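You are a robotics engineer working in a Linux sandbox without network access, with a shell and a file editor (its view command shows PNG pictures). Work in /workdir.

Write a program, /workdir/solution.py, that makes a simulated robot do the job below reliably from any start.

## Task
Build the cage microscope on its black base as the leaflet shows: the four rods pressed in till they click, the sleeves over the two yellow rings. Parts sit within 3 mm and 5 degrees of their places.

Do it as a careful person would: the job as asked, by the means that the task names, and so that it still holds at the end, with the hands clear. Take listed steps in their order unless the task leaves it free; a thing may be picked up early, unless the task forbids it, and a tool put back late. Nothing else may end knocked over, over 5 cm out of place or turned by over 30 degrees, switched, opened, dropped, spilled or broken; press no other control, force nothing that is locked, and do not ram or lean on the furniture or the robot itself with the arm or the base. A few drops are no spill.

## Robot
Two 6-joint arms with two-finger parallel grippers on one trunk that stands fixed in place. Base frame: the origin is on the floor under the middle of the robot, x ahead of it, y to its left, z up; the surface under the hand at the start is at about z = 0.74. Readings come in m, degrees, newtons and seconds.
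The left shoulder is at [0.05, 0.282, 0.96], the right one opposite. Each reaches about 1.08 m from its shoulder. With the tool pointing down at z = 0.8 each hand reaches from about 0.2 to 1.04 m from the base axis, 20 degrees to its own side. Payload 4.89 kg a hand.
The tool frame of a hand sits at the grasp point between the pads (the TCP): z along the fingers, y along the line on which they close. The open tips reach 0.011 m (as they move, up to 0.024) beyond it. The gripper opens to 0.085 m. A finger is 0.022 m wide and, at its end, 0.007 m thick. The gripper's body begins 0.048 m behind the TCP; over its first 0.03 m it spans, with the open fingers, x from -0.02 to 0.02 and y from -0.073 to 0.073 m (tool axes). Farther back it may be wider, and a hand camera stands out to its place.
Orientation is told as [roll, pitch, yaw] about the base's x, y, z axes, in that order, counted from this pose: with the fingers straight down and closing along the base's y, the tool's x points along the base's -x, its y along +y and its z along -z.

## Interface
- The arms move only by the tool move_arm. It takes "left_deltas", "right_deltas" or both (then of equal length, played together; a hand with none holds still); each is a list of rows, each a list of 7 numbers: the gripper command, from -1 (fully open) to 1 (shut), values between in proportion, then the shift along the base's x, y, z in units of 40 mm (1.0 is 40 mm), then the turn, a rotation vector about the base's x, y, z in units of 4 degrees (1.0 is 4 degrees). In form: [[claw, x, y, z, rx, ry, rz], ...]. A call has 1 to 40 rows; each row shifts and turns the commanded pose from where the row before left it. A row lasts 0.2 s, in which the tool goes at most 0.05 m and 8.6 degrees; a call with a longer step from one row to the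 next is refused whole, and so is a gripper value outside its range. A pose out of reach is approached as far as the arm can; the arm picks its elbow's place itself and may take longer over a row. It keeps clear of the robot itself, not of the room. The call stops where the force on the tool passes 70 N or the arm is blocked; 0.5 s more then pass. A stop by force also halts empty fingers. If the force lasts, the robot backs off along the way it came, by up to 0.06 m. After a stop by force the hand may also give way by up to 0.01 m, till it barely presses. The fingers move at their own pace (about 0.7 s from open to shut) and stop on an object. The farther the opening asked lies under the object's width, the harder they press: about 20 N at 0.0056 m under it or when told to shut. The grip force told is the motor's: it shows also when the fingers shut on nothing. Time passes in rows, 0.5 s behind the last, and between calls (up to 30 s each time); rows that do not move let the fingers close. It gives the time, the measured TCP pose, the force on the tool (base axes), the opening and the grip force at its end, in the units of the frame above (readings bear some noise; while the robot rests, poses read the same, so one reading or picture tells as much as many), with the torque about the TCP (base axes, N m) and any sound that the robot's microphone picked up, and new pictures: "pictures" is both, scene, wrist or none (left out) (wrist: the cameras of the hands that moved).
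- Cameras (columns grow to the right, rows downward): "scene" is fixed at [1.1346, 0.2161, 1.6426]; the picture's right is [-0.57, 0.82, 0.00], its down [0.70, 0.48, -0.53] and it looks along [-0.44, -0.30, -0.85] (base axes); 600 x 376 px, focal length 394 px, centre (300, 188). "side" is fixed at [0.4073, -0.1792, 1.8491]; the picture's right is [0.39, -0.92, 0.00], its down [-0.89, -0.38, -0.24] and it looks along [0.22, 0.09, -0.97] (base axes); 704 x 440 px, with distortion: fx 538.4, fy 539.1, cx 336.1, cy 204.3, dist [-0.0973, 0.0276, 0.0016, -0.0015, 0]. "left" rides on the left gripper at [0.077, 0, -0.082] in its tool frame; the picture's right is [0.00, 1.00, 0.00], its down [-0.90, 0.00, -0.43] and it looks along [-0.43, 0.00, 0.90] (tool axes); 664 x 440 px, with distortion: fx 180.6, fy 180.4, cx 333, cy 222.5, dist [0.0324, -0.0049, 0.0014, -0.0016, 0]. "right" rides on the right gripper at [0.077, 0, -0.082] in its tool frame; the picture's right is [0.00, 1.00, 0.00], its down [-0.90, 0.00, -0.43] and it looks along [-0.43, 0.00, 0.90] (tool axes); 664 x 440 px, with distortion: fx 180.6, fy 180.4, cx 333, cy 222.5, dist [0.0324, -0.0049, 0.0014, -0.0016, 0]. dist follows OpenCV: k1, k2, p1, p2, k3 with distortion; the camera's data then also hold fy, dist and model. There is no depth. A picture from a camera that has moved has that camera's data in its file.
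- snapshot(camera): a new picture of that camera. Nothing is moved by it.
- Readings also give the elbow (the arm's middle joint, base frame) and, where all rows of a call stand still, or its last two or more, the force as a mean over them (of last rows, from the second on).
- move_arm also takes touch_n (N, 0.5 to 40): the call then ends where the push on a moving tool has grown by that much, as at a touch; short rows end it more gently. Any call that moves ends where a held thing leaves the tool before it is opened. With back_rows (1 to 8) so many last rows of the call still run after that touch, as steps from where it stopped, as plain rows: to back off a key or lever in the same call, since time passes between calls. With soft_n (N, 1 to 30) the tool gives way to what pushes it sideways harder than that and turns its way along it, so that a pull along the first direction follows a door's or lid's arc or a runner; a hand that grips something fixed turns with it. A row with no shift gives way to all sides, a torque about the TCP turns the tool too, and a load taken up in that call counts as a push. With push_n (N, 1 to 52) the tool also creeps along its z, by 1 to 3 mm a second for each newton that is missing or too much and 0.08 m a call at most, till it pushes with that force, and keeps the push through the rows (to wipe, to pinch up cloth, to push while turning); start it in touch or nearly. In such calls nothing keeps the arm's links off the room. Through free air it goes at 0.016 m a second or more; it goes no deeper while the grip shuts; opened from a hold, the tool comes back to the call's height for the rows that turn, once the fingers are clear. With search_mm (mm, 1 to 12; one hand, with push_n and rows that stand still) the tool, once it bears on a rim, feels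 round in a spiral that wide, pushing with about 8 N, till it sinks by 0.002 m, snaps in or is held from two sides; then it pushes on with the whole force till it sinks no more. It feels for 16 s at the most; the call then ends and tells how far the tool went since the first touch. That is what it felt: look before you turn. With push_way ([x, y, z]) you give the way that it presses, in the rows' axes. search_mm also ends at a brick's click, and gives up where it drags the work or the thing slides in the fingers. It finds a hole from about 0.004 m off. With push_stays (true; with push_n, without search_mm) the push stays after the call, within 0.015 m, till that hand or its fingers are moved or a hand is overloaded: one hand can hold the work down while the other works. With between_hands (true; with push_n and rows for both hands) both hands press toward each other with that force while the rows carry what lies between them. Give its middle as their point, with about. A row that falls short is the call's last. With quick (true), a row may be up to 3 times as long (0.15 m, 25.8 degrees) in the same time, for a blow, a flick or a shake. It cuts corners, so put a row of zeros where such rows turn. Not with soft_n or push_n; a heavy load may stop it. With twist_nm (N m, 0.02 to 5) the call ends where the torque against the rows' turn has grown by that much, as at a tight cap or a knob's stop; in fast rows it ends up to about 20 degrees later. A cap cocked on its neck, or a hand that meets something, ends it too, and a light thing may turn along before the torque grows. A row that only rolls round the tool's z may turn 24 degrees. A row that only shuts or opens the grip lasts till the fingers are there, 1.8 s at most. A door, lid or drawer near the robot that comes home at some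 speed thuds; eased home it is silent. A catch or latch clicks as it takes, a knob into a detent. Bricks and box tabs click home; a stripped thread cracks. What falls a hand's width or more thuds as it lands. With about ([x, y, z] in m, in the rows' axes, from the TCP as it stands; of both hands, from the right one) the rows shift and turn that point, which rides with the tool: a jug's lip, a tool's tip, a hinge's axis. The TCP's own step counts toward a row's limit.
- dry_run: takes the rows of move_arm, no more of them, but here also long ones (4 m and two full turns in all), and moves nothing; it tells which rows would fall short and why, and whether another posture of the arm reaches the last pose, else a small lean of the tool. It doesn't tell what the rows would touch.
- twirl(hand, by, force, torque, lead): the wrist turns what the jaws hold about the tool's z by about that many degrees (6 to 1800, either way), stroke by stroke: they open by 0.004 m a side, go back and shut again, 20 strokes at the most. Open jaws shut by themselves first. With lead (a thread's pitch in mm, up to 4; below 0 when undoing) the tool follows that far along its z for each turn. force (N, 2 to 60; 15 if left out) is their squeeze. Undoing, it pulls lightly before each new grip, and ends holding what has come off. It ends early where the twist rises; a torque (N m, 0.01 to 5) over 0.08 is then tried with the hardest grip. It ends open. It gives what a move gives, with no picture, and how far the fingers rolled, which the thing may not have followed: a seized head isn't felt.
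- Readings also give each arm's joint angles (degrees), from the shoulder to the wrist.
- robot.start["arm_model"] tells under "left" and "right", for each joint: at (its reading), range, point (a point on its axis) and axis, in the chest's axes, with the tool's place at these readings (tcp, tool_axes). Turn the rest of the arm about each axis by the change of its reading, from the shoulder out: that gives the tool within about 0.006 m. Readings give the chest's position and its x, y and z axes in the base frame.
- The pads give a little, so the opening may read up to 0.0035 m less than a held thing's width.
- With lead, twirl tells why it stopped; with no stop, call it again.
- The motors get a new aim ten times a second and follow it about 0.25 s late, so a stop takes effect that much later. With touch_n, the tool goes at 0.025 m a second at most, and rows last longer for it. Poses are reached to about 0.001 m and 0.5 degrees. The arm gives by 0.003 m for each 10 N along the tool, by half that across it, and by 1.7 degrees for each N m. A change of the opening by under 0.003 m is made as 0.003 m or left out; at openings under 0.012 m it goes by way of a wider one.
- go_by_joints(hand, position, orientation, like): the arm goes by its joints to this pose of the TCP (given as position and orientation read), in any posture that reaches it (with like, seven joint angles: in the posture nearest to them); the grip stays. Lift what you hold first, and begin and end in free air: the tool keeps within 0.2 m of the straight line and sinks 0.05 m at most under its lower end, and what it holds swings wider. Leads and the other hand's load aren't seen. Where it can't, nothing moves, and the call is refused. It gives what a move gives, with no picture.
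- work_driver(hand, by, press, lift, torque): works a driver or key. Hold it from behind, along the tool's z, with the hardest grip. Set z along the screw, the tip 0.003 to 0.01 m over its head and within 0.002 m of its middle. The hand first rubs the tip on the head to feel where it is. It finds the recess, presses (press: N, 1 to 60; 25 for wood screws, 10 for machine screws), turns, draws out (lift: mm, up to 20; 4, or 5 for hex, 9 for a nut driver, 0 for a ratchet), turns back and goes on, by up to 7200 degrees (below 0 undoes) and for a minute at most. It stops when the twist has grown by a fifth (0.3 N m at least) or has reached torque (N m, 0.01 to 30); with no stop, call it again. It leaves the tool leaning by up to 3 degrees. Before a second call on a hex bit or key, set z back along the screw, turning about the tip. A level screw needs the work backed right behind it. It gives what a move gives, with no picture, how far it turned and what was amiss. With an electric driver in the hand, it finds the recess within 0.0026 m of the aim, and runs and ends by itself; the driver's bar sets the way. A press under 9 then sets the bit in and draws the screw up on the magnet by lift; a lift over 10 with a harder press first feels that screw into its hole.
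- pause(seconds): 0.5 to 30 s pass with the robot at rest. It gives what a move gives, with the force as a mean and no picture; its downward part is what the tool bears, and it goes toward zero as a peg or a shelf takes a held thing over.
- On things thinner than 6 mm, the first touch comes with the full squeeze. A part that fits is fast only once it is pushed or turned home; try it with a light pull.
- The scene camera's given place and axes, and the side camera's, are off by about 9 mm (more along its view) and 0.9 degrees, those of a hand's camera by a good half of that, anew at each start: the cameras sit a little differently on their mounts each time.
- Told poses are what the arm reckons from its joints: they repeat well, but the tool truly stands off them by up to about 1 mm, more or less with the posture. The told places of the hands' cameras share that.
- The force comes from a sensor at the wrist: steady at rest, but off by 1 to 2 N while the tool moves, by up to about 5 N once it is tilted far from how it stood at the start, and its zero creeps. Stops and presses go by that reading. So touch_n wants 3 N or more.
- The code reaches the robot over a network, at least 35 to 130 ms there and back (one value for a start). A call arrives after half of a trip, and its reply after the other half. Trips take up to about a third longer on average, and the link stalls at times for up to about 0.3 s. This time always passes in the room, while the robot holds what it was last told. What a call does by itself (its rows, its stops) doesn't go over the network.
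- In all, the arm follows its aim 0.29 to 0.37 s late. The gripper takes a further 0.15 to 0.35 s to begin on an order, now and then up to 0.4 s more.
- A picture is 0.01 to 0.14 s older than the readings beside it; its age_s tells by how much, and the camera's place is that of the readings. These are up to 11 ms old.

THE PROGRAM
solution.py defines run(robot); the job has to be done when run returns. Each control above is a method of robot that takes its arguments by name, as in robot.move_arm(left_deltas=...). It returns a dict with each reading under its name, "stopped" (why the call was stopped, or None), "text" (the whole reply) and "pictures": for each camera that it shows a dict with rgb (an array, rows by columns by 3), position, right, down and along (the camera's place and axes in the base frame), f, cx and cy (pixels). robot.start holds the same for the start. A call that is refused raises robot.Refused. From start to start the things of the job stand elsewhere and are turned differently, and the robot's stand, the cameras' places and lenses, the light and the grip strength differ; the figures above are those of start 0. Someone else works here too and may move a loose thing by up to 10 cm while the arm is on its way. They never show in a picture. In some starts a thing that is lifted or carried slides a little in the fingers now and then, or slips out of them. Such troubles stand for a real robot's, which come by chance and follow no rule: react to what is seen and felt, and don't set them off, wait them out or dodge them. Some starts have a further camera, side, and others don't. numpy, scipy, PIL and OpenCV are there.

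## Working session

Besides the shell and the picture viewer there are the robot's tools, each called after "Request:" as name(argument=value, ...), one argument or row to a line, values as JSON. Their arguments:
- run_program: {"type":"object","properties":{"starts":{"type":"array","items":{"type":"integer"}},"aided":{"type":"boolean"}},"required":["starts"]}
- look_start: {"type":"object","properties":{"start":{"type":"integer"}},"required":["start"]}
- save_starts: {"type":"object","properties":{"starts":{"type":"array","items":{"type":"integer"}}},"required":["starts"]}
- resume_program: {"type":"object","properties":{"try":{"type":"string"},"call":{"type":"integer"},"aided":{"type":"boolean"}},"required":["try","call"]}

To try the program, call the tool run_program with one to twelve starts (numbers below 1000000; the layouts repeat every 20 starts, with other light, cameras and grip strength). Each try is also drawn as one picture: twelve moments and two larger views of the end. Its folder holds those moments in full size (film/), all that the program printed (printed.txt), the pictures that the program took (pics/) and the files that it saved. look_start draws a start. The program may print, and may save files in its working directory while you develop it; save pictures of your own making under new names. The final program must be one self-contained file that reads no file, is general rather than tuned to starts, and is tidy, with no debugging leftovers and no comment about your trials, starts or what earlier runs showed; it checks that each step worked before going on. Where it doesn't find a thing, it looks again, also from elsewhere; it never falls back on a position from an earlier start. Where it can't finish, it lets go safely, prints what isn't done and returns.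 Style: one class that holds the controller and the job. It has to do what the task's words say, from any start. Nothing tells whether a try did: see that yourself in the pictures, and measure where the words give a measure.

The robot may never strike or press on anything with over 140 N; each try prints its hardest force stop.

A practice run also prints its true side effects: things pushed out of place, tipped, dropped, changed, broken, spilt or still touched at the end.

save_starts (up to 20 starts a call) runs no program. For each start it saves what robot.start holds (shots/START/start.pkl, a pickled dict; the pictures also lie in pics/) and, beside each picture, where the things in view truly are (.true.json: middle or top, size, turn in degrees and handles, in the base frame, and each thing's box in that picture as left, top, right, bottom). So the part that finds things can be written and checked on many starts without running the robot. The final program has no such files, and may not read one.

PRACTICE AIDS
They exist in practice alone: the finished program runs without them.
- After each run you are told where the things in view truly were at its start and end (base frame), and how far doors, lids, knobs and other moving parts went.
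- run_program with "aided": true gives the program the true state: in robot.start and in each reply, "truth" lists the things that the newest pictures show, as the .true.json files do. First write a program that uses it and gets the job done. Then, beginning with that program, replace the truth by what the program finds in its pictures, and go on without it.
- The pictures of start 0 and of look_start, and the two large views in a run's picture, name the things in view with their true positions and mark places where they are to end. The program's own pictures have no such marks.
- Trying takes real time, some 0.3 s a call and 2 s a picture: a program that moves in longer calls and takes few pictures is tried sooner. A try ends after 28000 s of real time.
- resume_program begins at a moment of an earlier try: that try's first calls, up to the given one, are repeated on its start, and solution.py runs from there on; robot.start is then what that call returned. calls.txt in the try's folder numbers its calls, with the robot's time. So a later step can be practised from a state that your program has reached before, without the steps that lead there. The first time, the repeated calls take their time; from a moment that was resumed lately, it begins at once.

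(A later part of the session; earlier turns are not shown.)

Request:
run_program(
  starts=[121,122,123,125],
  aided=true,
)

```text
start 121: the program ran to its end; ended at 1206 s after 548 calls; force stops 0; side effects: none; picture: runs/036_start121/film.png
truly, at the start (base frame, m): lamp puck middle [0.575, -0.411, 0.753], turned 133.0 degrees; opal diffuser middle [0.5, -0.347, 0.745], turned 0.0 degrees; short cage sleeve middle [0.622, -0.01, 0.752], turned 104.0 degrees; short cage sleeve middle [0.543, 0.078, 0.752], turned -165.0 degrees; green cage plate middle [0.519, -0.073, 0.745], turned -175.0 degrees; short cage sleeve middle [0.57, -0.238, 0.752], turned 150.0 degrees; short cage sleeve middle [0.572, 0.22, 0.752], turned 129.0 degrees; red cage plate middle [0.685, 0.218, 0.745], turned -86.0 degrees; long cage sleeve middle [0.614, -0.087, 0.757], turned 116.0 degrees; long cage sleeve middle [0.603, 0.073, 0.757], turned -122.0 degrees; blue cage plate middle [0.684, 0.048, 0.745], turned 32.0 degrees; specimen cell middle [0.531, -0.284, 0.747], turned 135.0 degrees; cage objective middle [0.676, -0.053, 0.756], turned -145.0 degrees; draw tube middle [0.57, -0.153, 0.767], turned -30.0 degrees; cage eyepiece middle [0.492, -0.139, 0.76], turned -84.0 degrees; eyepiece cover middle [0.66, -0.542, 0.746], turned -30.0 degrees
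truly, at the end (base frame, m): lamp puck middle [0.665, -0.17, 0.758], turned 169.0 degrees; opal diffuser middle [0.665, -0.17, 0.771], turned 8.0 degrees; short cage sleeve middle [0.645, -0.15, 0.772], turned 54.0 degrees; short cage sleeve middle [0.543, 0.078, 0.752], turned -165.0 degrees; green cage plate middle [0.675, -0.173, 0.803], turned -92.0 degrees; short cage sleeve middle [0.685, -0.19, 0.772], turned 58.0 degrees; short cage sleeve middle [0.572, 0.22, 0.752], turned 129.0 degrees; red cage plate middle [0.685, 0.218, 0.745], turned -86.0 degrees; long cage sleeve middle [0.614, -0.087, 0.757], turned 116.0 degrees; long cage sleeve middle [0.603, 0.073, 0.757], turned -122.0 degrees; blue cage plate middle [0.684, 0.048, 0.745], turned 32.0 degrees; specimen cell middle [0.531, -0.284, 0.747], turned 135.0 degrees; cage objective middle [0.676, -0.053, 0.756], turned -145.0 degrees; draw tube middle [0.57, -0.153, 0.767], turned -30.0 degrees; cage eyepiece middle [0.492, -0.139, 0.76], turned -84.0 degrees; eyepiece cover middle [0.66, -0.542, 0.746], turned -30.0 degrees
[59 s0] Setback: DROP lamp off [3.3 3.1].
[90 s0] Setback: the lamp is not where it was.
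[146 s1] Setback: DROP diffuser off [ 1.1 -0.8].
[251 s5] Setback: stopped in row 8 (left hand): the held thing left the tool; the commanded pose is now the measured on
[371 s8] Setback: DROP green plate off [-14.4  -0.2].
Stopped: no green plate is to be seen. Not done: green plate, cell, short sleeve, short sleeve, red plate, objective, long sleeve, long sleeve, blue plate, dra
cpu 60

start 122: the program ran to its end; ended at 1295 s after 595 calls; force stops 0; side effects: none; picture: runs/036_start122/film.png
truly, at the start (base frame, m): lamp puck middle [0.714, -0.186, 0.753], turned 134.0 degrees; opal diffuser middle [0.44, -0.162, 0.745], turned -155.0 degrees; short cage sleeve middle [0.485, 0.113, 0.752], turned -161.0 degrees; short cage sleeve middle [0.594, 0.079, 0.752], turned 70.0 degrees; green cage plate middle [0.489, -0.236, 0.745], turned -105.0 degrees; short cage sleeve middle [0.649, 0.213, 0.752], turned -82.0 degrees; short cage sleeve middle [0.54, -0.076, 0.752], turned -30.0 degrees; red cage plate middle [0.604, -0.001, 0.745], turned 128.0 degrees; long cage sleeve middle [0.548, 0.062, 0.757], turned -80.0 degrees; long cage sleeve middle [0.637, -0.077, 0.757], turned -153.0 degrees; blue cage plate middle [0.474, 0.033, 0.745], turned 77.0 degrees; specimen cell middle [0.497, -0.389, 0.747], turned -39.0 degrees; cage objective middle [0.522, -0.304, 0.756], turned 78.0 degrees; draw tube middle [0.68, -0.284, 0.767], turned -77.0 degrees; cage eyepiece middle [0.711, -0.391, 0.76], turned 30.0 degrees; eyepiece cover middle [0.469, -0.081, 0.746], turned 37.0 degrees
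truly, at the end (base frame, m): lamp puck middle [0.615, -0.17, 0.758], turned 133.0 degrees; opal diffuser middle [0.616, -0.17, 0.768], turned 122.0 degrees; short cage sleeve middle [0.635, -0.19, 0.807], turned 148.0 degrees; short cage sleeve middle [0.595, -0.15, 0.773], turned 30.0 degrees; green cage plate middle [0.615, -0.17, 0.79], turned -91.0 degrees; short cage sleeve middle [0.595, -0.15, 0.807], turned -125.0 degrees; short cage sleeve middle [0.635, -0.19, 0.772], turned -85.0 degrees; red cage plate middle [0.615, -0.17, 0.825], turned 90.0 degrees; long cage sleeve middle [0.595, -0.15, 0.847], turned -125.0 degrees; long cage sleeve middle [0.635, -0.19, 0.847], turned 34.0 degrees; blue cage plate middle [0.615, -0.17, 0.87], turned 90.0 degrees; specimen cell middle [0.615, -0.17, 0.796], turned -33.0 degrees; cage objective middle [0.615, -0.17, 0.825], turned 83.0 degrees; draw tube middle [0.615, -0.17, 0.888], turned -79.0 degrees; cage eyepiece middle [0.615, -0.17, 0.917], turned 27.0 degrees; eyepiece cover middle [0.614, -0.17, 0.937], turned 44.0 degrees
[76 s1] Setback: DROP diffuser off [-2.1  1.5].
[135 s1] Setback: the diffuser is not where it was.
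[317 s8] Setback: DROP green plate off [1.3 1.1].
[420 s13] Setback: DROP objective off [ 0.6 -1. ].
[433 s14] Setback: DROP long sleeve off [ 3.  -2.5].
[540 s17] Setback: DROP draw tube off [-0.6  0.8].
[550 s18] Setback: stopped in row 7 (right hand): the held thing left the tool; the commanded pose is now the measured o
[592 s19] Setback: DROP cover off [-2.1  1. ].
The microscope is built.
cpu 70

start 123: the program ran to its end; ended at 1402 s after 674 calls; force stops 0; side effects: cm cover on the floor; picture: runs/036_start123/film.png
truly, at the start (base frame, m): lamp puck middle [0.658, -0.32, 0.753], turned 80.0 degrees; opal diffuser middle [0.68, -0.247, 0.745], turned -77.0 degrees; short cage sleeve middle [0.531, -0.062, 0.752], turned -87.0 degrees; short cage sleeve middle [0.531, -0.24, 0.752], turned -15.0 degrees; green cage plate middle [0.584, 0.063, 0.745], turned -81.0 degrees; short cage sleeve middle [0.432, 0.193, 0.752], turned -81.0 degrees; short cage sleeve middle [0.501, 0.007, 0.752], turned 104.0 degrees; red cage plate middle [0.66, 0.282, 0.745], turned -20.0 degrees; long cage sleeve middle [0.526, -0.105, 0.757], turned -66.0 degrees; long cage sleeve middle [0.726, 0.111, 0.757], turned 42.0 degrees; blue cage plate middle [0.689, 0.004, 0.745], turned -72.0 degrees; specimen cell middle [0.706, -0.431, 0.747], turned 46.0 degrees; cage objective middle [0.481, -0.044, 0.756], turned 110.0 degrees; draw tube middle [0.644, -0.421, 0.767], turned 31.0 degrees; cage eyepiece middle [0.465, -0.343, 0.76], turned 128.0 degrees; eyepiece cover middle [0.51, -0.167, 0.746], turned -135.0 degrees
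truly, at the end (base frame, m): lamp puck middle [0.616, -0.121, 0.765], turned 41.0 degrees; opal diffuser middle [0.654, -0.037, 0.745], turned 178.0 degrees; short cage sleeve middle [0.635, -0.14, 0.772], turned -116.0 degrees; short cage sleeve middle [0.595, -0.1, 0.772], turned -59.0 degrees; green cage plate middle [0.615, -0.12, 0.79], turned -90.0 degrees; short cage sleeve middle [0.595, -0.1, 0.807], turned -124.0 degrees; short cage sleeve middle [0.635, -0.14, 0.807], turned 56.0 degrees; red cage plate middle [0.615, -0.12, 0.825], turned 0.0 degrees; long cage sleeve middle [0.635, -0.14, 0.847], turned -111.0 degrees; long cage sleeve middle [0.595, -0.1, 0.847], turned -4.0 degrees; blue cage plate middle [0.615, -0.12, 0.87], turned -90.0 degrees; specimen cell middle [0.614, -0.121, 0.796], turned 42.0 degrees; cage objective middle [0.615, -0.121, 0.825], turned 99.0 degrees; draw tube middle [0.667, -0.19, 0.755], turned 96.0 degrees; cage eyepiece middle [0.62, -0.116, 0.895], turned 117.0 degrees; eyepiece cover middle [0.219, -0.113, 0.006], turned 151.0 degrees
[59 s0] Setback: DROP lamp off [-1.8 -0.9].
[71 s1] Setback: DROP diffuser off [4.1 8.7].
[209 s8] Setback: DROP green plate off [10.5  5.3].
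[253 s8] Setback: the fingers missed the green plate.
[361 s12] Setback: DROP red plate off [-8.3 -1.3].
[400 s13] Setback: DROP objective off [-0.5 -0.7].
[460 s17] Setback: DROP draw tube off [-3.7 -3. ].
[472 s18] Setback: DROP eyepiece off [6.4 5. ].
[493 s19] Setback: the cover does not show in its seat.
Stopped: no cover is to be seen. Not done: cover
cpu 71

start 125: the program ran to its end; ended at 1972 s after 795 calls; force stops 0; side effects: cm objective on the floor; picture: runs/036_start125/film.png
truly, at the start (base frame, m): lamp puck middle [0.698, -0.24, 0.753], turned 121.0 degrees; opal diffuser middle [0.701, -0.184, 0.745], turned -146.0 degrees; short cage sleeve middle [0.505, -0.056, 0.752], turned -62.0 degrees; short cage sleeve middle [0.503, -0.322, 0.752], turned 128.0 degrees; green cage plate middle [0.459, 0.018, 0.745], turned 83.0 degrees; short cage sleeve middle [0.48, 0.093, 0.752], turned -35.0 degrees; short cage sleeve middle [0.734, 0.162, 0.752], turned 43.0 degrees; red cage plate middle [0.607, 0.063, 0.745], turned 161.0 degrees; long cage sleeve middle [0.649, -0.005, 0.757], turned -148.0 degrees; long cage sleeve middle [0.531, 0.019, 0.757], turned -28.0 degrees; blue cage plate middle [0.694, 0.063, 0.745], turned 0.0 degrees; specimen cell middle [0.573, -0.005, 0.747], turned 17.0 degrees; cage objective middle [0.443, -0.235, 0.756], turned 58.0 degrees; draw tube middle [0.471, -0.125, 0.767], turned -137.0 degrees; cage eyepiece middle [0.495, -0.211, 0.76], turned 8.0 degrees; eyepiece cover middle [0.642, -0.487, 0.746], turned -82.0 degrees
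truly, at the end (base frame, m): opal diffuser middle [0.615, -0.121, 0.768], turned 10.0 degrees; short cage sleeve middle [0.635, -0.14, 0.807], turned -50.0 degrees; short cage sleeve middle [0.635, -0.14, 0.772], turned 73.0 degrees; green cage plate middle [0.615, -0.12, 0.79], turned 0.0 degrees; short cage sleeve middle [0.595, -0.1, 0.772], turned -77.0 degrees; short cage sleeve middle [0.595, -0.1, 0.807], turned -4.0 degrees; red cage plate middle [0.615, -0.12, 0.825], turned 180.0 degrees; long cage sleeve middle [0.649, -0.005, 0.757], turned -148.0 degrees; long cage sleeve middle [0.531, 0.019, 0.757], turned -28.0 degrees; blue cage plate middle [0.694, 0.063, 0.745], turned 0.0 degrees; specimen cell middle [0.615, -0.119, 0.796], turned 11.0 degrees; cage objective middle [0.57, -0.052, 0.012], turned 2.0 degrees; draw tube middle [0.471, -0.125, 0.767], turned -137.0 degrees; cage eyepiece middle [0.495, -0.211, 0.76], turned 8.0 degrees; eyepiece cover middle [0.642, -0.487, 0.746], turned -82.0 degrees; cage rod middle [0.635, -0.14, 0.813], turned -135.0 degrees
[74 s1] Setback: DROP diffuser off [ 1.4 -4. ].
[248 s6] Setback: DROP short sleeve off [-0.   1.9].
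[354 s9] Setback: DROP cell off [-11.9  -1.2].
[480 s12] Setback: DROP red plate off [ 6.2 -4.7].
[518 s13] Setback: the objective is not where it was.
[540 s13] Setback: stopped in row 32 (right hand): the held thing left the tool; the commanded pose is now the measured 
Stopped: no objective is to be seen. Not done: objective, long sleeve, long sleeve, blue plate, draw tube, eyepiece, cover
cpu 357
```

```bash
cd /workdir && wc -l dev/*.py && cat dev/job.py
```

```text
    83 dev/core.py
   915 dev/job.py
   729 dev/job_v2a.py
   829 dev/job_v2b.py
   841 dev/job_v2c.py
   847 dev/job_v2d.py
   873 dev/job_v2e.py
  1607 dev/main.py
    74 dev/tail.py
   692 dev/vis.py
   606 dev/vis_v2a.py
   644 dev/vis_v2b.py
   651 dev/vis_v2c.py
   663 dev/vis_v2d.py
   686 dev/vis_v2e.py
    20 dev/x_drop.py
    25 dev/x_move.py
    18 dev/x_over.py
    14 dev/x_resume.py
    10 dev/x_rods.py
 10827 total


# ---------------------------------------------------------------- ways to hold things

def bearings(item):
    """The thing's pose told in each way that has its y axis about level, so that fingers can close along it."""
    axes = spin(*upended(item)[3:])
    for turn, flip in product(range(0, 360, item.kind.period or 15), (0, 180) if item.kind.two_ended else (0,)):
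        turned = axes @ spin(turn, 0, flip)
        if abs(turned[2, 1]) < 0.6:
            angles = Rotation.from_matrix(turned).as_euler('ZXY', degrees=True).round(3)
            if abs(angles[0]) <= 125 and (abs(angles[2]) < 135 or not item.kind.two_ended):
                yield changed(item, pose=np.r_[item.pose[:3], angles])


def rough_bearings(item):
    """The thing taken for a plain block, from every side that the fingers can span."""
    body, heading = placed(item.kind.corners, item.pose), upended(item)[3] * has_heading(item)
    for yaw in np.arange(-120, 120, 15) + heading % 15:
        low, high = (body @ spin(yaw)).min(0), (body @ spin(yaw)).max(0)
        if high[1] - low[1] < 75:
            pose = np.r_[spin(yaw) @ (low + high) / 2, yaw, 0, 0]
            yield changed(item, kind=block(*(high - low)), pose=pose, rough=True)


def grasp(item, pitch, station=0):
    """The tool's pose, clear of the support, to take a thing by its wide end or a rod so far from its middle."""
    width, height, bite = item.kind.width, item.kind.height, item.kind.bite
    if abs(item.pose[5]) < 30:
        station = height / 2 - bite + 8
    elif item.name != 'rod':
        station = max(height / 2 - min(bite, 16) + 4, 14.5 - height / 2)
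    angles = (*item.pose[3:5], pitch)
    position = item.pose[:3] + station * axis_of(item) - (tip_reach(width) - 8) * tool_axes(*angles)[:, 2]
    fingers = np.vstack([hand_blocks(gap)[:4].reshape(-1, 3) for gap in (width, width + 11)])
    support = placed(item.kind.corners, item.pose)[:, 2].min() + min(1.5, width / 15)
    sunk = max(support - position[2] - (fingers @ tool_axes(*angles)[2]).min(), 0)
    return np.r_[position + sunk * spin(*angles[:2])[:, 2], angles]


def purchase(item, pose):
    """What length of the thing's wide end lies between the pads at this pose of the tool."""
    piece, height = item.kind.shape[0], item.kind.height
    line = placed(upright(np.arange(piece.bottom, piece.top, 0.25) - height / 2), item.pose)
    x, _, z = ((line - pose[:3]) @ tool_axes(*pose[3:])).T
    return 0.25 * np.sum((np.abs(x) < 11) & (np.abs(tip_reach(item.kind.width) - 16 - z) < 16))


def best_rest(item, lean):
    """The tilt nearest upright at which a thing held at this lean can be set down, and the tool's pitch for that."""
    for tilt, sign in product(item.kind.tilts, (1, -1)):
        pitch = (sign * tilt - lean + 180) % 360 - 180
        if abs(pitch - np.clip(pitch, *PITCHES)) < 0.5 + 0.16 * tilt:
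            return sign * tilt, np.clip(pitch, *PITCHES)
    return 180, 0


def grips(item):
    """The ways to take a thing, each with the trouble it makes. Rough ones only serve to get it out of a tight spot."""
    if not item.loose:  # a plate on the rods, which only leave its edge free
        return [Record(held=held, pose=advanced(grasp(held, PITCHES[1]), 12), gap=63, trouble=0, ready=False)
                for held in bearings(item)]
    pitches, ways = (0, -20, 20, 35, *PITCHES), []
    for held, pitch, station in product(bearings(item), pitches, (-35, -55, -15, 10) if item.name == 'rod' else (0,)):
        pose, (_, roll, tilt) = grasp(held, pitch, station), held.pose[3:]
        if item.name != 'rod':
            regrasps = (tilt != 0 or pitch != 0) + round(abs(best_rest(item, tilt - pitch)[0]) / 90)
        elif abs(tilt - pitch) < 30 if abs(tilt) < 30 else 42 < abs(tilt - pitch) < 138:
            regrasps = int((roll, tilt, pitch) != (0, 90, 0) or station > -35)
        else:
            continue
        trouble = 100 * max(4 - purchase(held, pose), 0) + 130 * regrasps + 2 * abs(roll) + 40 * (station == -55)
        ways.append(Record(held=held, pose=pose, gap=round(held.kind.width + 11), trouble=trouble, ready=not regrasps))
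    extra = min(way.trouble for way in ways) + 220
    for held, pitch, shift in product(rough_bearings(item), pitches, (0, -7, 7)):
        pose = advanced(grasp(held, pitch), shift)
        askew = abs((held.pose[3] - upended(item)[3] + 45) % 90 - 45) * has_heading(item)
        trouble = extra + 3 * (askew + abs(shift))
        ways.append(Record(held=held, pose=pose, gap=round(held.kind.width + 6), trouble=trouble, ready=False))
    return ways


# ---------------------------------------------------------------- the robot and its job

class MicroscopeBuilder:
    """Drives the two arms and builds the microscope. A step that goes wrong raises RuntimeError and is tried again."""

    def __init__(self, robot):
        self.robot, self.state = robot, robot.start
        self.troubles = RuntimeError, LookupError, robot.Refused
        self.shoulder = {hand: np.add(self.state['arm_model'][hand]['point'][0], self.state['chest position']) * 1e3
                         for hand in PARKED}
        self.gap = {hand: 85 for hand in PARKED}
        self.mount = {hand: np.zeros(6) for hand in PARKED}
        self.base = {hand: pose_at((680, -80), DECK) for hand in PARKED}
        self.aim, self.trim, self.hue = {}, {}, {}
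        self.things, self.doubts, self.tried = [], [], []
        self.held, self.clicked = None, False
        self.todo = list(STEPS)
        self.hand = 'right'
        for hand in PARKED:
            self.adopt_pose(hand)

    # ------------------------------------------------------------ readings and plain moves

    def tool(self, hand=None):
        hand = hand or self.hand
        turn = Rotation.from_euler('xyz', self.state[hand + '_orientation'], degrees=True).as_matrix()
        return np.array(self.state[hand + '_position']) * 1e3, turn * [-1, 1, -1]

    def force(self):
        return np.array(self.state.get(self.hand + '_mean force', self.state[self.hand + '_ft_force']))

    def opening(self):
        return self.state[self.hand + '_finger_gap'] * 1e3

    def here(self, z=None):
        pose = self.aim[self.hand].copy()
        pose[2] = pose[2] if z is None else z
        return pose

    def adopt_pose(self, hand):
        """Takes the measured pose as the aim."""
        position, axes = self.tool(hand)
        self.aim[hand] = np.r_[position, Rotation.from_matrix(axes * [-1, 1, -1]).as_euler('ZXY', degrees=True)]
        self.trim[hand] = np.zeros(6)

    def play(self, rows, **options):
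        """Sends rows of shifts and turns to the working hand. True if they ended at a touch that was asked for."""
        claw = 1 - 2 * self.gap[self.hand] / 85
        rows = [[claw, *map(float, row / [40, 40, 40, 4, 4, 4])] for row in rows]
        self.state = self.robot.move_arm(**{self.hand + '_deltas': rows}, pictures='none', **options)
        why, text = self.state['stopped'], self.state['text']
        self.clicked |= any(line.startswith('heard') and 'snap' in line for line in text.splitlines())
        if why and 'as much as was asked' in why:
            return True
        if why or 'out of reach' in text or 'would meet' in text:
            self.adopt_pose(self.hand)
            raise RuntimeError(why or 'the arm fell short of its aim')
        return False

    def move(self, *path, step=30, rest=1, touch=None):
        """Goes through the poses in rows of step mm at most. With touch (N), stops at a touch and returns True."""
        hand, rows = self.hand, []
        for start, goal in zip((self.here(), *path), path):
            count = int(max(1, np.ceil(np.linalg.norm((goal - start)[:3]) / step - 1e-6),
                            np.ceil(np.linalg.norm((goal - start)[3:]) / 7)))
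            poses = np.linspace(start, goal, count + 1)
            rows += [np.r_[(b - a)[:3], turn_between(tool_axes(*a[3:]), tool_axes(*b[3:]))]
                     for a, b in zip(poses, poses[1:])]
        rows[0], self.trim[hand] = rows[0] + self.trim[hand], np.zeros(6)
        rows += [np.zeros(6)] * (0 if touch else rest)
        self.aim[hand] = np.array(goal, float)
        for first in range(0, len(rows), 40):
            if self.play(rows[first:first + 40], **({'touch_n': touch} if touch else {})):
                way = unit((goal - start)[:3])
                self.aim[hand][:3] += way * ((self.tool()[0] - goal[:3]) @ way)
                return True
        if np.linalg.norm(self.force()) < 1.8:
            position, axes = self.tool()
            error = np.r_[goal[:3] - position, turn_between(axes, tool_axes(*goal[3:]))]
            scatter = np.repeat([0.5, 0.25], 3)
            self.trim[hand] = np.clip(error - 0.7 * np.clip(error, -scatter, scatter), -1.5, 1.5)
        return False

    def rise(self, by, **options):
        return self.move(self.here() + by * UP, **options)

    def grip(self, gap):
        """Sets the opening; 0 shuts the fingers on what is between them."""
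        gap = round(min(gap, 85))
        if gap != self.gap[self.hand]:
            self.gap[self.hand] = gap
            self.play([np.zeros(6)] * 2)

    def look(self):
        hand = self.hand
        picture = self.robot.snapshot(camera=hand)['pictures'][hand]
        view = make_view(picture, self.mount[hand], self.tool(), self.opening(), self.base[hand], self.hue.get(hand))
        self.hue.setdefault(hand, view.hue)
        return view

    # ------------------------------------------------------------ the room, and ways through it

    def beyond_reach(self, hand, pose):
        """How much too far from the shoulder a pose is."""
        wrist = pose[:3] - 242 * tool_axes(*pose[3:])[:, 2] - self.shoulder[hand]
        reach = np.sqrt(max(813 ** 2 - wrist[2] ** 2, 0)) + 100 - 1.2 * np.hypot(*pose[4:])
        return np.linalg.norm(wrist[:2]) - np.hypot(reach, 134)

    def strain(self, hand, pose):
        """How far a pose is out of a hand's range: too far from its shoulder, or too near the parked other hand."""
        return max(self.beyond_reach(hand, pose), 250 - apart(pose, PARKED[OTHER[hand]]))

    def within_reach(self, pose):
        outward = unit(pose[:2] - self.shoulder[self.hand][:2])
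        return np.r_[pose[:2] - outward * max(self.beyond_reach(self.hand, pose), 0), pose[2:]]

    def lift(self, by):
        self.move(self.within_reach(self.here() + by * UP), step=12)

    def heights(self, margin, without=None):
        return height_map([item for item in self.things if item is not without], self.base['right'], margin)

    @staticmethod
    def depth(points, pose, height_at, floor=TABLE):
        """How far points of the tool frame would stick into things at this pose; below 0 they are clear."""
        points = pose[:3] + points @ tool_axes(*pose[3:]).T
        return (np.maximum(height_at(points), floor) - points[:, 2]).max()

    def travel(self, goal):
        """Goes to the goal, or as near above it as is clear. What is held is carried low over the table."""
        start, height_at, hand = self.here(), self.heights(10), hand_points(round(self.opening()))

        def lowest(pose):
            if not self.held:
                return pose[2] + self.depth(hand, pose, height_at, LOOSE_TOP) + 12
            leeway = 45 if self.held.item.name == 'rod' else 12
            sunk = max(self.depth(hand, pose, height_at) + 12, self.depth(self.load(), pose, height_at) + leeway)
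            return pose[2] + sunk

        path = np.linspace(start, goal, int(max(apart(start, goal) / 22, np.abs(goal - start)[3:].max() / 6)) + 2)
        needed = np.array([lowest(pose) for pose in path])
        z = np.max([needed, np.r_[needed[1:], 0], np.r_[0, needed[:-1]]], axis=0)
        z = np.maximum(z, min(start[2], goal[2]) if self.held else path[:, 2])
        path[:, 2] = np.minimum(np.maximum.accumulate(z), np.maximum.accumulate(z[::-1])[::-1])
        path = [self.within_reach(pose) for pose in [*path, pose_at(goal, max(goal[2], needed[-1]), *goal[3:])]]
        self.move(*(path if path[0][2] > start[2] else path[1:]), step=25 if self.held else 35)

    def use(self, hand):
        """Makes this the working hand, with the other one out of its way."""
        for other, place in PARKED.items():
            if other != hand and np.abs(self.aim[other] - place).max() > 5:
                self.hand = other
                self.travel(np.array(place, float))
        self.hand = hand

    def use_for(self, point):
        """Makes a hand that has this point well within its reach the working hand, and opens it wide."""
        self.use(min(PARKED, key=lambda hand: max(self.strain(hand, pose_at(point, 900)), -70) + (hand != self.hand)))
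        self.grip(85)

    def look_from(self, xy, z, yaw=0):
        """A view with the camera at this place, or as near as the arm gets."""
        self.travel(np.r_[np.r_[xy, z] - tool_axes(yaw) @ [77, 0, -82], yaw, 0, 0])
        return self.look()

    # ------------------------------------------------------------ finding things

    def locate_base(self):
        self.use('right')
        for xy in ((600, -70), (520, -70), (600, -220), (600, 80)):
            self.move(self.here(1000), pose_at(xy, 1000, pitch=-15))
            base, match = find_base(self.look())
            if match > 0.6:
                self.base = {hand: base for hand in PARKED}
                self.things = [resting('base', base, TABLE, base[3])]
                self.things[0].loose = False
                return
        raise RuntimeError('the base is nowhere to be seen')

    def survey(self, hand, spots):
        """Views from above of this hand's half of the bay."""
        self.use(hand)
        self.grip(85)
        side = 1 if hand == 'left' else -1
        return [self.look_from(self.base[hand][:2] + [x, side * y], 1012) for x, y in spots]

    def calibrate_hand(self, hand):
        """Learns from the rings how the camera sits and where this arm has the base. Returns its survey."""
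        views = self.survey(hand, SURVEYS[0])
        close, middle = [], self.base[hand][:2]
        self.move(self.within_reach(pose_at(middle, self.here()[2])))
        for turn in (0, 20, -20):
            for back, z, yaw in ((0, 820, -90), (0, 820, 0), (0, 820, 90), (77, 850, 90), (77, 850, 0), (77, 850, -90)):
                self.travel(advanced(pose_at(middle, z, yaw + turn), back))
                close.append(self.look())
            mount, base, misfit = calibrate(close + views, self.base[hand])
            if misfit < 0.4:
< truncated lines 302-625 >
... nearest first."""
        grid = level_grid(*(self.base['right'][:2] + [(-170, -260), (100, 260)]), 10, TABLE)
        room = cv2.distanceTransform((self.heights(4)(grid) <= TABLE).astype(np.uint8), cv2.DIST_L2, 5) * 10
        worth = np.minimum(room, 75) - apart(grid, self.here()) / 30
        return [spot for spot in grid.reshape(-1, 3)[np.argsort(-worth.ravel())][:400]
                if all(self.strain(hand, pose_at(spot, 900)) < -20 for hand in PARKED)]

    def roomiest(self, spots, poses_for):
        """The spot and yaw with room for the hand in all of poses_for(spot, yaw), and for its load in the first."""
        points, height_at = hand_points(round(self.held.item.kind.width + 11)), self.heights(6)
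        best = np.inf, None, None
        for spot, yaw in product(spots, (0, 30, -30, 60, -60, 90, -90, 120, -120)):
            poses = poses_for(spot, yaw)
            cost = max(self.depth(self.load(), poses[0], height_at) - 3,
                       *(self.depth(points, pose, height_at) - 3 for pose in poses),
                       *(self.strain(self.hand, pose + 35 * UP) + 15 for pose in poses))
            best = min(best, (cost, spot, yaw), key=lambda choice: choice[0])
            if cost <= 0:
                break
        return best

    def set_down(self):
        """Sets the held thing on a free spot, as near upright as the wrist allows and ready to be taken again."""
        item, lean = self.held.item, self.held.lean
        if item.name == 'rod' and abs(item.pose[5]) < 30 and not item.rough:
            return self.return_rod()
        tilt, pitch = best_rest(item, lean)
        sunk = self.depth(self.load(), pose_at(MIDDLE, TABLE, pitch=pitch), lambda points: TABLE)
        middle = self.held.foot + self.held_axis() * item.kind.height / 2

        def poses_for(spot, yaw):
            first = pose_at(spot[:2] - (tool_axes(yaw, 0, pitch) @ middle)[:2], TABLE + sunk, yaw, 0, pitch)
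            return first, grasp(resting(item.name, spot, TABLE, yaw, tilt), np.clip(tilt, *PITCHES))

        _, spot, yaw = self.roomiest(self.free_spots()[::3], poses_for)
        pose = poses_for(spot, yaw)[0]
        self.travel(pose + 20 * UP)
        self.check_hold()
        if not self.move(pose + 8 * UP, step=4, touch=5):
            self.move(pose - 4 * UP, step=1, touch=3)
        self.release(resting(item.name, spot, TABLE, yaw, tilt))
        self.lift(LOOSE_TOP + 10 - TABLE)
        if item.rough:
            self.things.pop()
            self.search(item.name, spot)

    # ------------------------------------------------------------ fitting things together

    def feel(self, xy, rim, doubt=0.9):
        """Gets the held thing's foot into its fit: comes down on the rim, then hops to the likeliest spot left."""
        yaw = self.here()[3]
        for above in (12, 8):
            self.move(self.pose_with_foot_at(xy, rim + above, yaw), step=12)
        if not self.rise(-12, step=1, touch=4):
            return
        self.settle_on(rim)
        top = self.foot()[2]
        offsets = level_grid((-6, -6), (6.01, 6.01), 0.1, 0)
        odds = (1 + (((offsets @ spin(yaw))[..., :2] / (doubt, 0.5)) ** 2).sum(-1) / 3) ** -2.5
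        for hop in range(int(24 * doubt)):
            odds *= 1 - 0.9 * np.exp(-(apart(offsets, self.foot()[:2] - xy) / 0.55) ** 4)
            best = offsets.reshape(-1, 3)[cv2.GaussianBlur(odds, (0, 0), 3.5).argmax(), :2]
            over = self.pose_with_foot_at(xy + best, top + 1.5, yaw)
            detour = over + [2 * (-1) ** hop, 2 * (-1) ** (hop // 2), 0, 0, 0, 0]
            descent = [over - down * UP for down in (0, 0, 1, 2, 3, 4)]
            self.move(*[self.here(over[2])] * 2, detour, *descent, rest=2)
            self.check_hold()
            if self.foot()[2] < top - 0.7:
                self.rise(-3, step=1, rest=2)
                if self.foot()[2] < top - 3:
                    return
        raise RuntimeError(f'the {self.held.item.name} does not go in')

    def settle_on(self, z, slack=2):
        """The held thing's foot touches at this height. True if that shows it to have slid in the fingers."""
        slid = self.foot()[2] - z
        if abs(slid) > slack:
            self.held.foot -= slid * self.held_axis()
        return abs(slid) > 2

    def sight_rod(self):
        """Looks at the held rod over the bare table, and corrects where its foot is and how it leans."""
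        self.travel(self.pose_with_foot_at(self.free_spots()[0], TABLE + 45, self.here()[3]))
        self.check_hold()
        ahead, axes = -spin(self.here()[3])[:, 0], self.tool()[1]
        offset = foot_offset(self.look(), self.foot(), ahead)
        self.held.lean += np.degrees(offset / np.linalg.norm(self.held.foot - [0, 0, 12]))
        self.held.foot += offset * ahead @ axes
        self.held.unsure = True

    def enter_rod(self, hole, middle, face, yaw):
        """Puts the held rod into a hole. A touch beside the hole tells how far it stands out of the fingers."""
        beside = hole + 14 * unit(hole - middle[:2])
        self.travel(self.pose_with_foot_at(beside, face + 45, yaw))
        self.check_hold()
        self.move(self.pose_with_foot_at(beside, face + 45, yaw))
        if not self.rise(-55, step=2.5, touch=4):
            raise RuntimeError('the rod does not reach down to its hole')
        askew = self.settle_on(face, slack=0) or self.held.unsure
        self.rise(12)
        if askew:
            self.sight_rod()
            self.travel(self.pose_with_foot_at(hole, face + 45, yaw))
        self.feel(hole, face, 1.6 if askew else 0.9)

    def leave_rod(self, hole, floor, loose=True):
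        self.release(resting('rod', hole, floor), loose)
        self.move(self.here(ROD_TOP + 40), step=15)

    def return_rod(self):
        """Puts the held rod into the rack's empty hole that is nearest to the right arm."""
        rack = self.find('rack')
        holes = [spot_on(rack.pose, place) for place in RACK_HOLES]
        hole = min((xy for xy in holes if all(apart(xy, rod.pose) > 10 for rod in self.loose('rod'))),
                   key=lambda xy: apart(xy, self.shoulder['right']))
        self.enter_rod(hole, rack.pose, RACK_TOP, 0)
        self.lower_to(RACK_FLOOR - 2)
        self.leave_rod(hole, RACK_FLOOR)

    def press_rod(self, step):
        """Presses the held rod, which stands in its hole, till it clicks."""
        self.clicked = False
        self.lower_to(step.seat - 2, press=6)
        for _ in range(25):
            if self.clicked or self.force()[2] > 55:
                break
            self.rise(-3, step=1, rest=2)
        self.rise(max(self.force()[2], 0) / 2, rest=2)
        if not self.clicked and not self.rise(6, step=1, touch=4):
            raise RuntimeError('the rod has not clicked in')
        self.leave_rod(spot_on(self.base[self.hand], step.place), step.seat, loose=False)

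    def fetch_rod(self, step):
        """Gets a rod upright into a hand that reaches its hole, from the rack or from where it fell."""
        hand = 'left' if self.reaches('left', step) else 'right'
        for _ in range(6):
            rod = self.find('rod')
            if stands(rod):
                self.draw_rod(rod, hand if self.beyond_reach(hand, pose_at(rod.pose, ROD_TOP + 36)) < -12 else 'left')
            else:
                self.make_room(rod, step)
                if self.pick(rod, step):
                    self.hand_over()
            if abs(self.held.lean) < 30 and not self.held.item.rough and self.reaches(self.hand, step):
                return
            self.set_down()
        raise RuntimeError('no hand gets a rod to its hole')

    def fit_rod(self, step):
        """Puts a rod in its hole and presses it home. One that hung askew gets a straight grip for that."""
        hole = spot_on(self.base['right'], step.place)
        if not any(stands(rod) and apart(rod.pose, hole) < 5 for rod in self.loose('rod')):
            self.fetch_rod(step)
            entry = self.entry(self.hand, step)
            self.enter_rod(entry[:2], self.base[self.hand], DECK, entry[3])
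            if not self.held.lean:
                return self.press_rod(step)
            self.lower_to(step.seat - 2, press=4)
            self.leave_rod(entry[:2], step.seat)
        self.use(self.hand if self.reaches(self.hand, step) else OTHER[self.hand])
        self.grip(24)
        entry = self.entry(self.hand, step)
        self.travel(pose_at(entry, ROD_TOP + 36, entry[3]))
        self.discard(min(self.loose('rod'), key=lambda rod: apart(rod.pose, hole)))
        self.grip_rod(resting('rod', entry, step.seat), entry[3])
        self.press_rod(step)

    def fetch(self, step):
        """Gets the step's part upright into an upright hand that reaches its place."""
        for _ in range(6):
            self.make_room(self.find(step.name), step)
            if self.pick(self.find(step.name), step) and self.reaches(self.hand, step):
                return
            self.set_down()
        raise RuntimeError(f'no hand gets the {step.name} to its place')

    def lower_into(self, step):
        """Brings the held part to its place and lowers it to its seat, or as far as the rods let the hand down."""
        entry = self.entry(self.hand, step)
        xy, yaw = entry[:2], entry[3]
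        self.travel(self.pose_with_foot_at(xy, step.rim + 20, yaw))
        self.check_hold()
        lowest = step.seat - 2
        if any(item.name == 'rod' and not item.loose for item in self.things):
            links = 5 if 'plate' in step.name else 0  # round a plate, the fingers' links pass right over the rods
            lowest = max(lowest, ROD_TOP - PALM + links + 1.5 - self.held.foot[2])
        if lowest < step.rim - 4:
            self.feel(xy, step.rim)
        else:
            for above in (8, 4):
                self.move(self.pose_with_foot_at(xy, lowest + above, yaw), step=10)
        self.lower_to(lowest)
        self.check_hold()
        if self.foot()[2] > (step.seat + 4 if lowest < step.seat else lowest + 10):
            raise RuntimeError(f'the {step.name} sticks above its seat')

    def sees_seated(self, step):
        """Whether the step's part shows in its seat to the hand over it, from one of three sides."""
        entry = self.entry(self.hand, step)
        part = changed(resting(step.name, entry, step.seat, self.base[self.hand][3]), loose=False)
        for turn in (0, 25, -25):
            if turn:
                self.travel(pose_at(entry, self.here()[2], entry[3] + turn))
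            if shows_seated(self.look(), part):
                self.things.append(part)
                return True
        return False

    def fit_part(self, step):
        """Puts a part in its seat and sees that it is there."""
        self.fetch(step)
        self.lower_into(step)
        self.held = None
        self.grip(KINDS[step.name].width + 5)
        self.lift(45)
        if not self.sees_seated(step):
            raise RuntimeError(f'the {step.name} does not show in its seat')

    def take_off_plate(self, step):
        """Lifts the plate fitted last off the rods, and so the step's part that lies on it out of the cage."""
        former = STEPS[-len(self.todo) - 1]
        plate = next(item for item in self.things if item.name == former.name)
        self.pick(changed(plate, score=0.5), former)
        self.things = [item for item in self.things if item.name not in (former.name, step.name)]
        self.todo.insert(0, former)
        self.set_down()
        self.search(step.name, self.here())

    # ------------------------------------------------------------ the job

    def tick_off(self):
        self.todo.pop(0)
        self.doubts, self.tried = [], []

    def recover(self, step):
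        """Frees the hand after a setback, and seeks what has been lost or moved.

        A part that is lost over the base may have fallen into its seat, onto the rim of that, or into the cage.
        """
        if self.holds():
            self.lift(25)
            return self.set_down()
        where, entry = self.tool()[0], self.entry(self.hand, step)
        in_place = step.name != 'rod' and apart(where, entry) < 10
        over_middle = step.place == MIDDLE and apart(where, entry) < 45
        self.held = None
        if not self.gap[self.hand]:
            self.grip(max(self.opening(), KINDS[step.name].width) + (5 if in_place else 11))
        self.lift(45)
        if in_place and self.sees_seated(step):
            return self.tick_off()
        if over_middle and self.lacking(step.name):
            self.inspect(resting(step.name, entry, step.rim, entry[3]), [step.rim])
        if not over_middle or self.lacking(step.name):
            self.search(step.name, where)
        if over_middle and step.name in ('cell', 'objective'):
            if all(apart(item.pose, entry) < 30 for item in self.loose(step.name)):
                self.take_off_plate(step)

    def prepare(self):
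        """Finds the base, sets both cameras right by it and finds all the parts."""
        self.locate_base()
        views = self.calibrate_hand('right') + self.calibrate_hand('left')
        self.find_standing(views, ('rack', 'stand'), 0.5)
        self.find_standing_rods(views, 0.15)
        self.find_standing(views, [name for name in PARTS if name != 'rod'], 0.56)
        self.take_stock(views)

    def build(self):
        """Works through the leaflet's steps, and gives up on one after twelve setbacks."""
        setbacks, upset = Counter(), False
        while self.todo:
            step, number = self.todo[0], len(self.todo)
            if setbacks[number] == 12:
                raise RuntimeError(f'the {step.name} could not be fitted')
            try:
                if upset:
                    self.recover(step)
                else:
                    (self.fit_rod if step.name == 'rod' else self.fit_part)(step)
                    self.tick_off()
                upset = False
            except RuntimeError as setback:
                print(f'Setback: {setback}.')
                setbacks[number] += 1
                upset = True

    def withdraw(self):
        """Sets down what is still held, if need be right where it is, and takes the hands clear."""
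        with suppress(*self.troubles):
            if self.holds():
                self.lift(25)
                self.set_down()
        with suppress(*self.troubles):
            if self.holds():
                self.rise(TABLE - self.foot()[2], step=3, touch=4)
                self.release(self.held.item)
        with suppress(*self.troubles):
            self.held = None
            self.use(None)

    def run(self):
        try:
            self.prepare()
            self.build()
            print('The microscope is built.')
        except self.troubles as trouble:
            print(f'Stopped: {trouble}. Not done:', ', '.join(step.name for step in self.todo))
        self.withdraw()


def run(robot):
    MicroscopeBuilder(robot).run()
```

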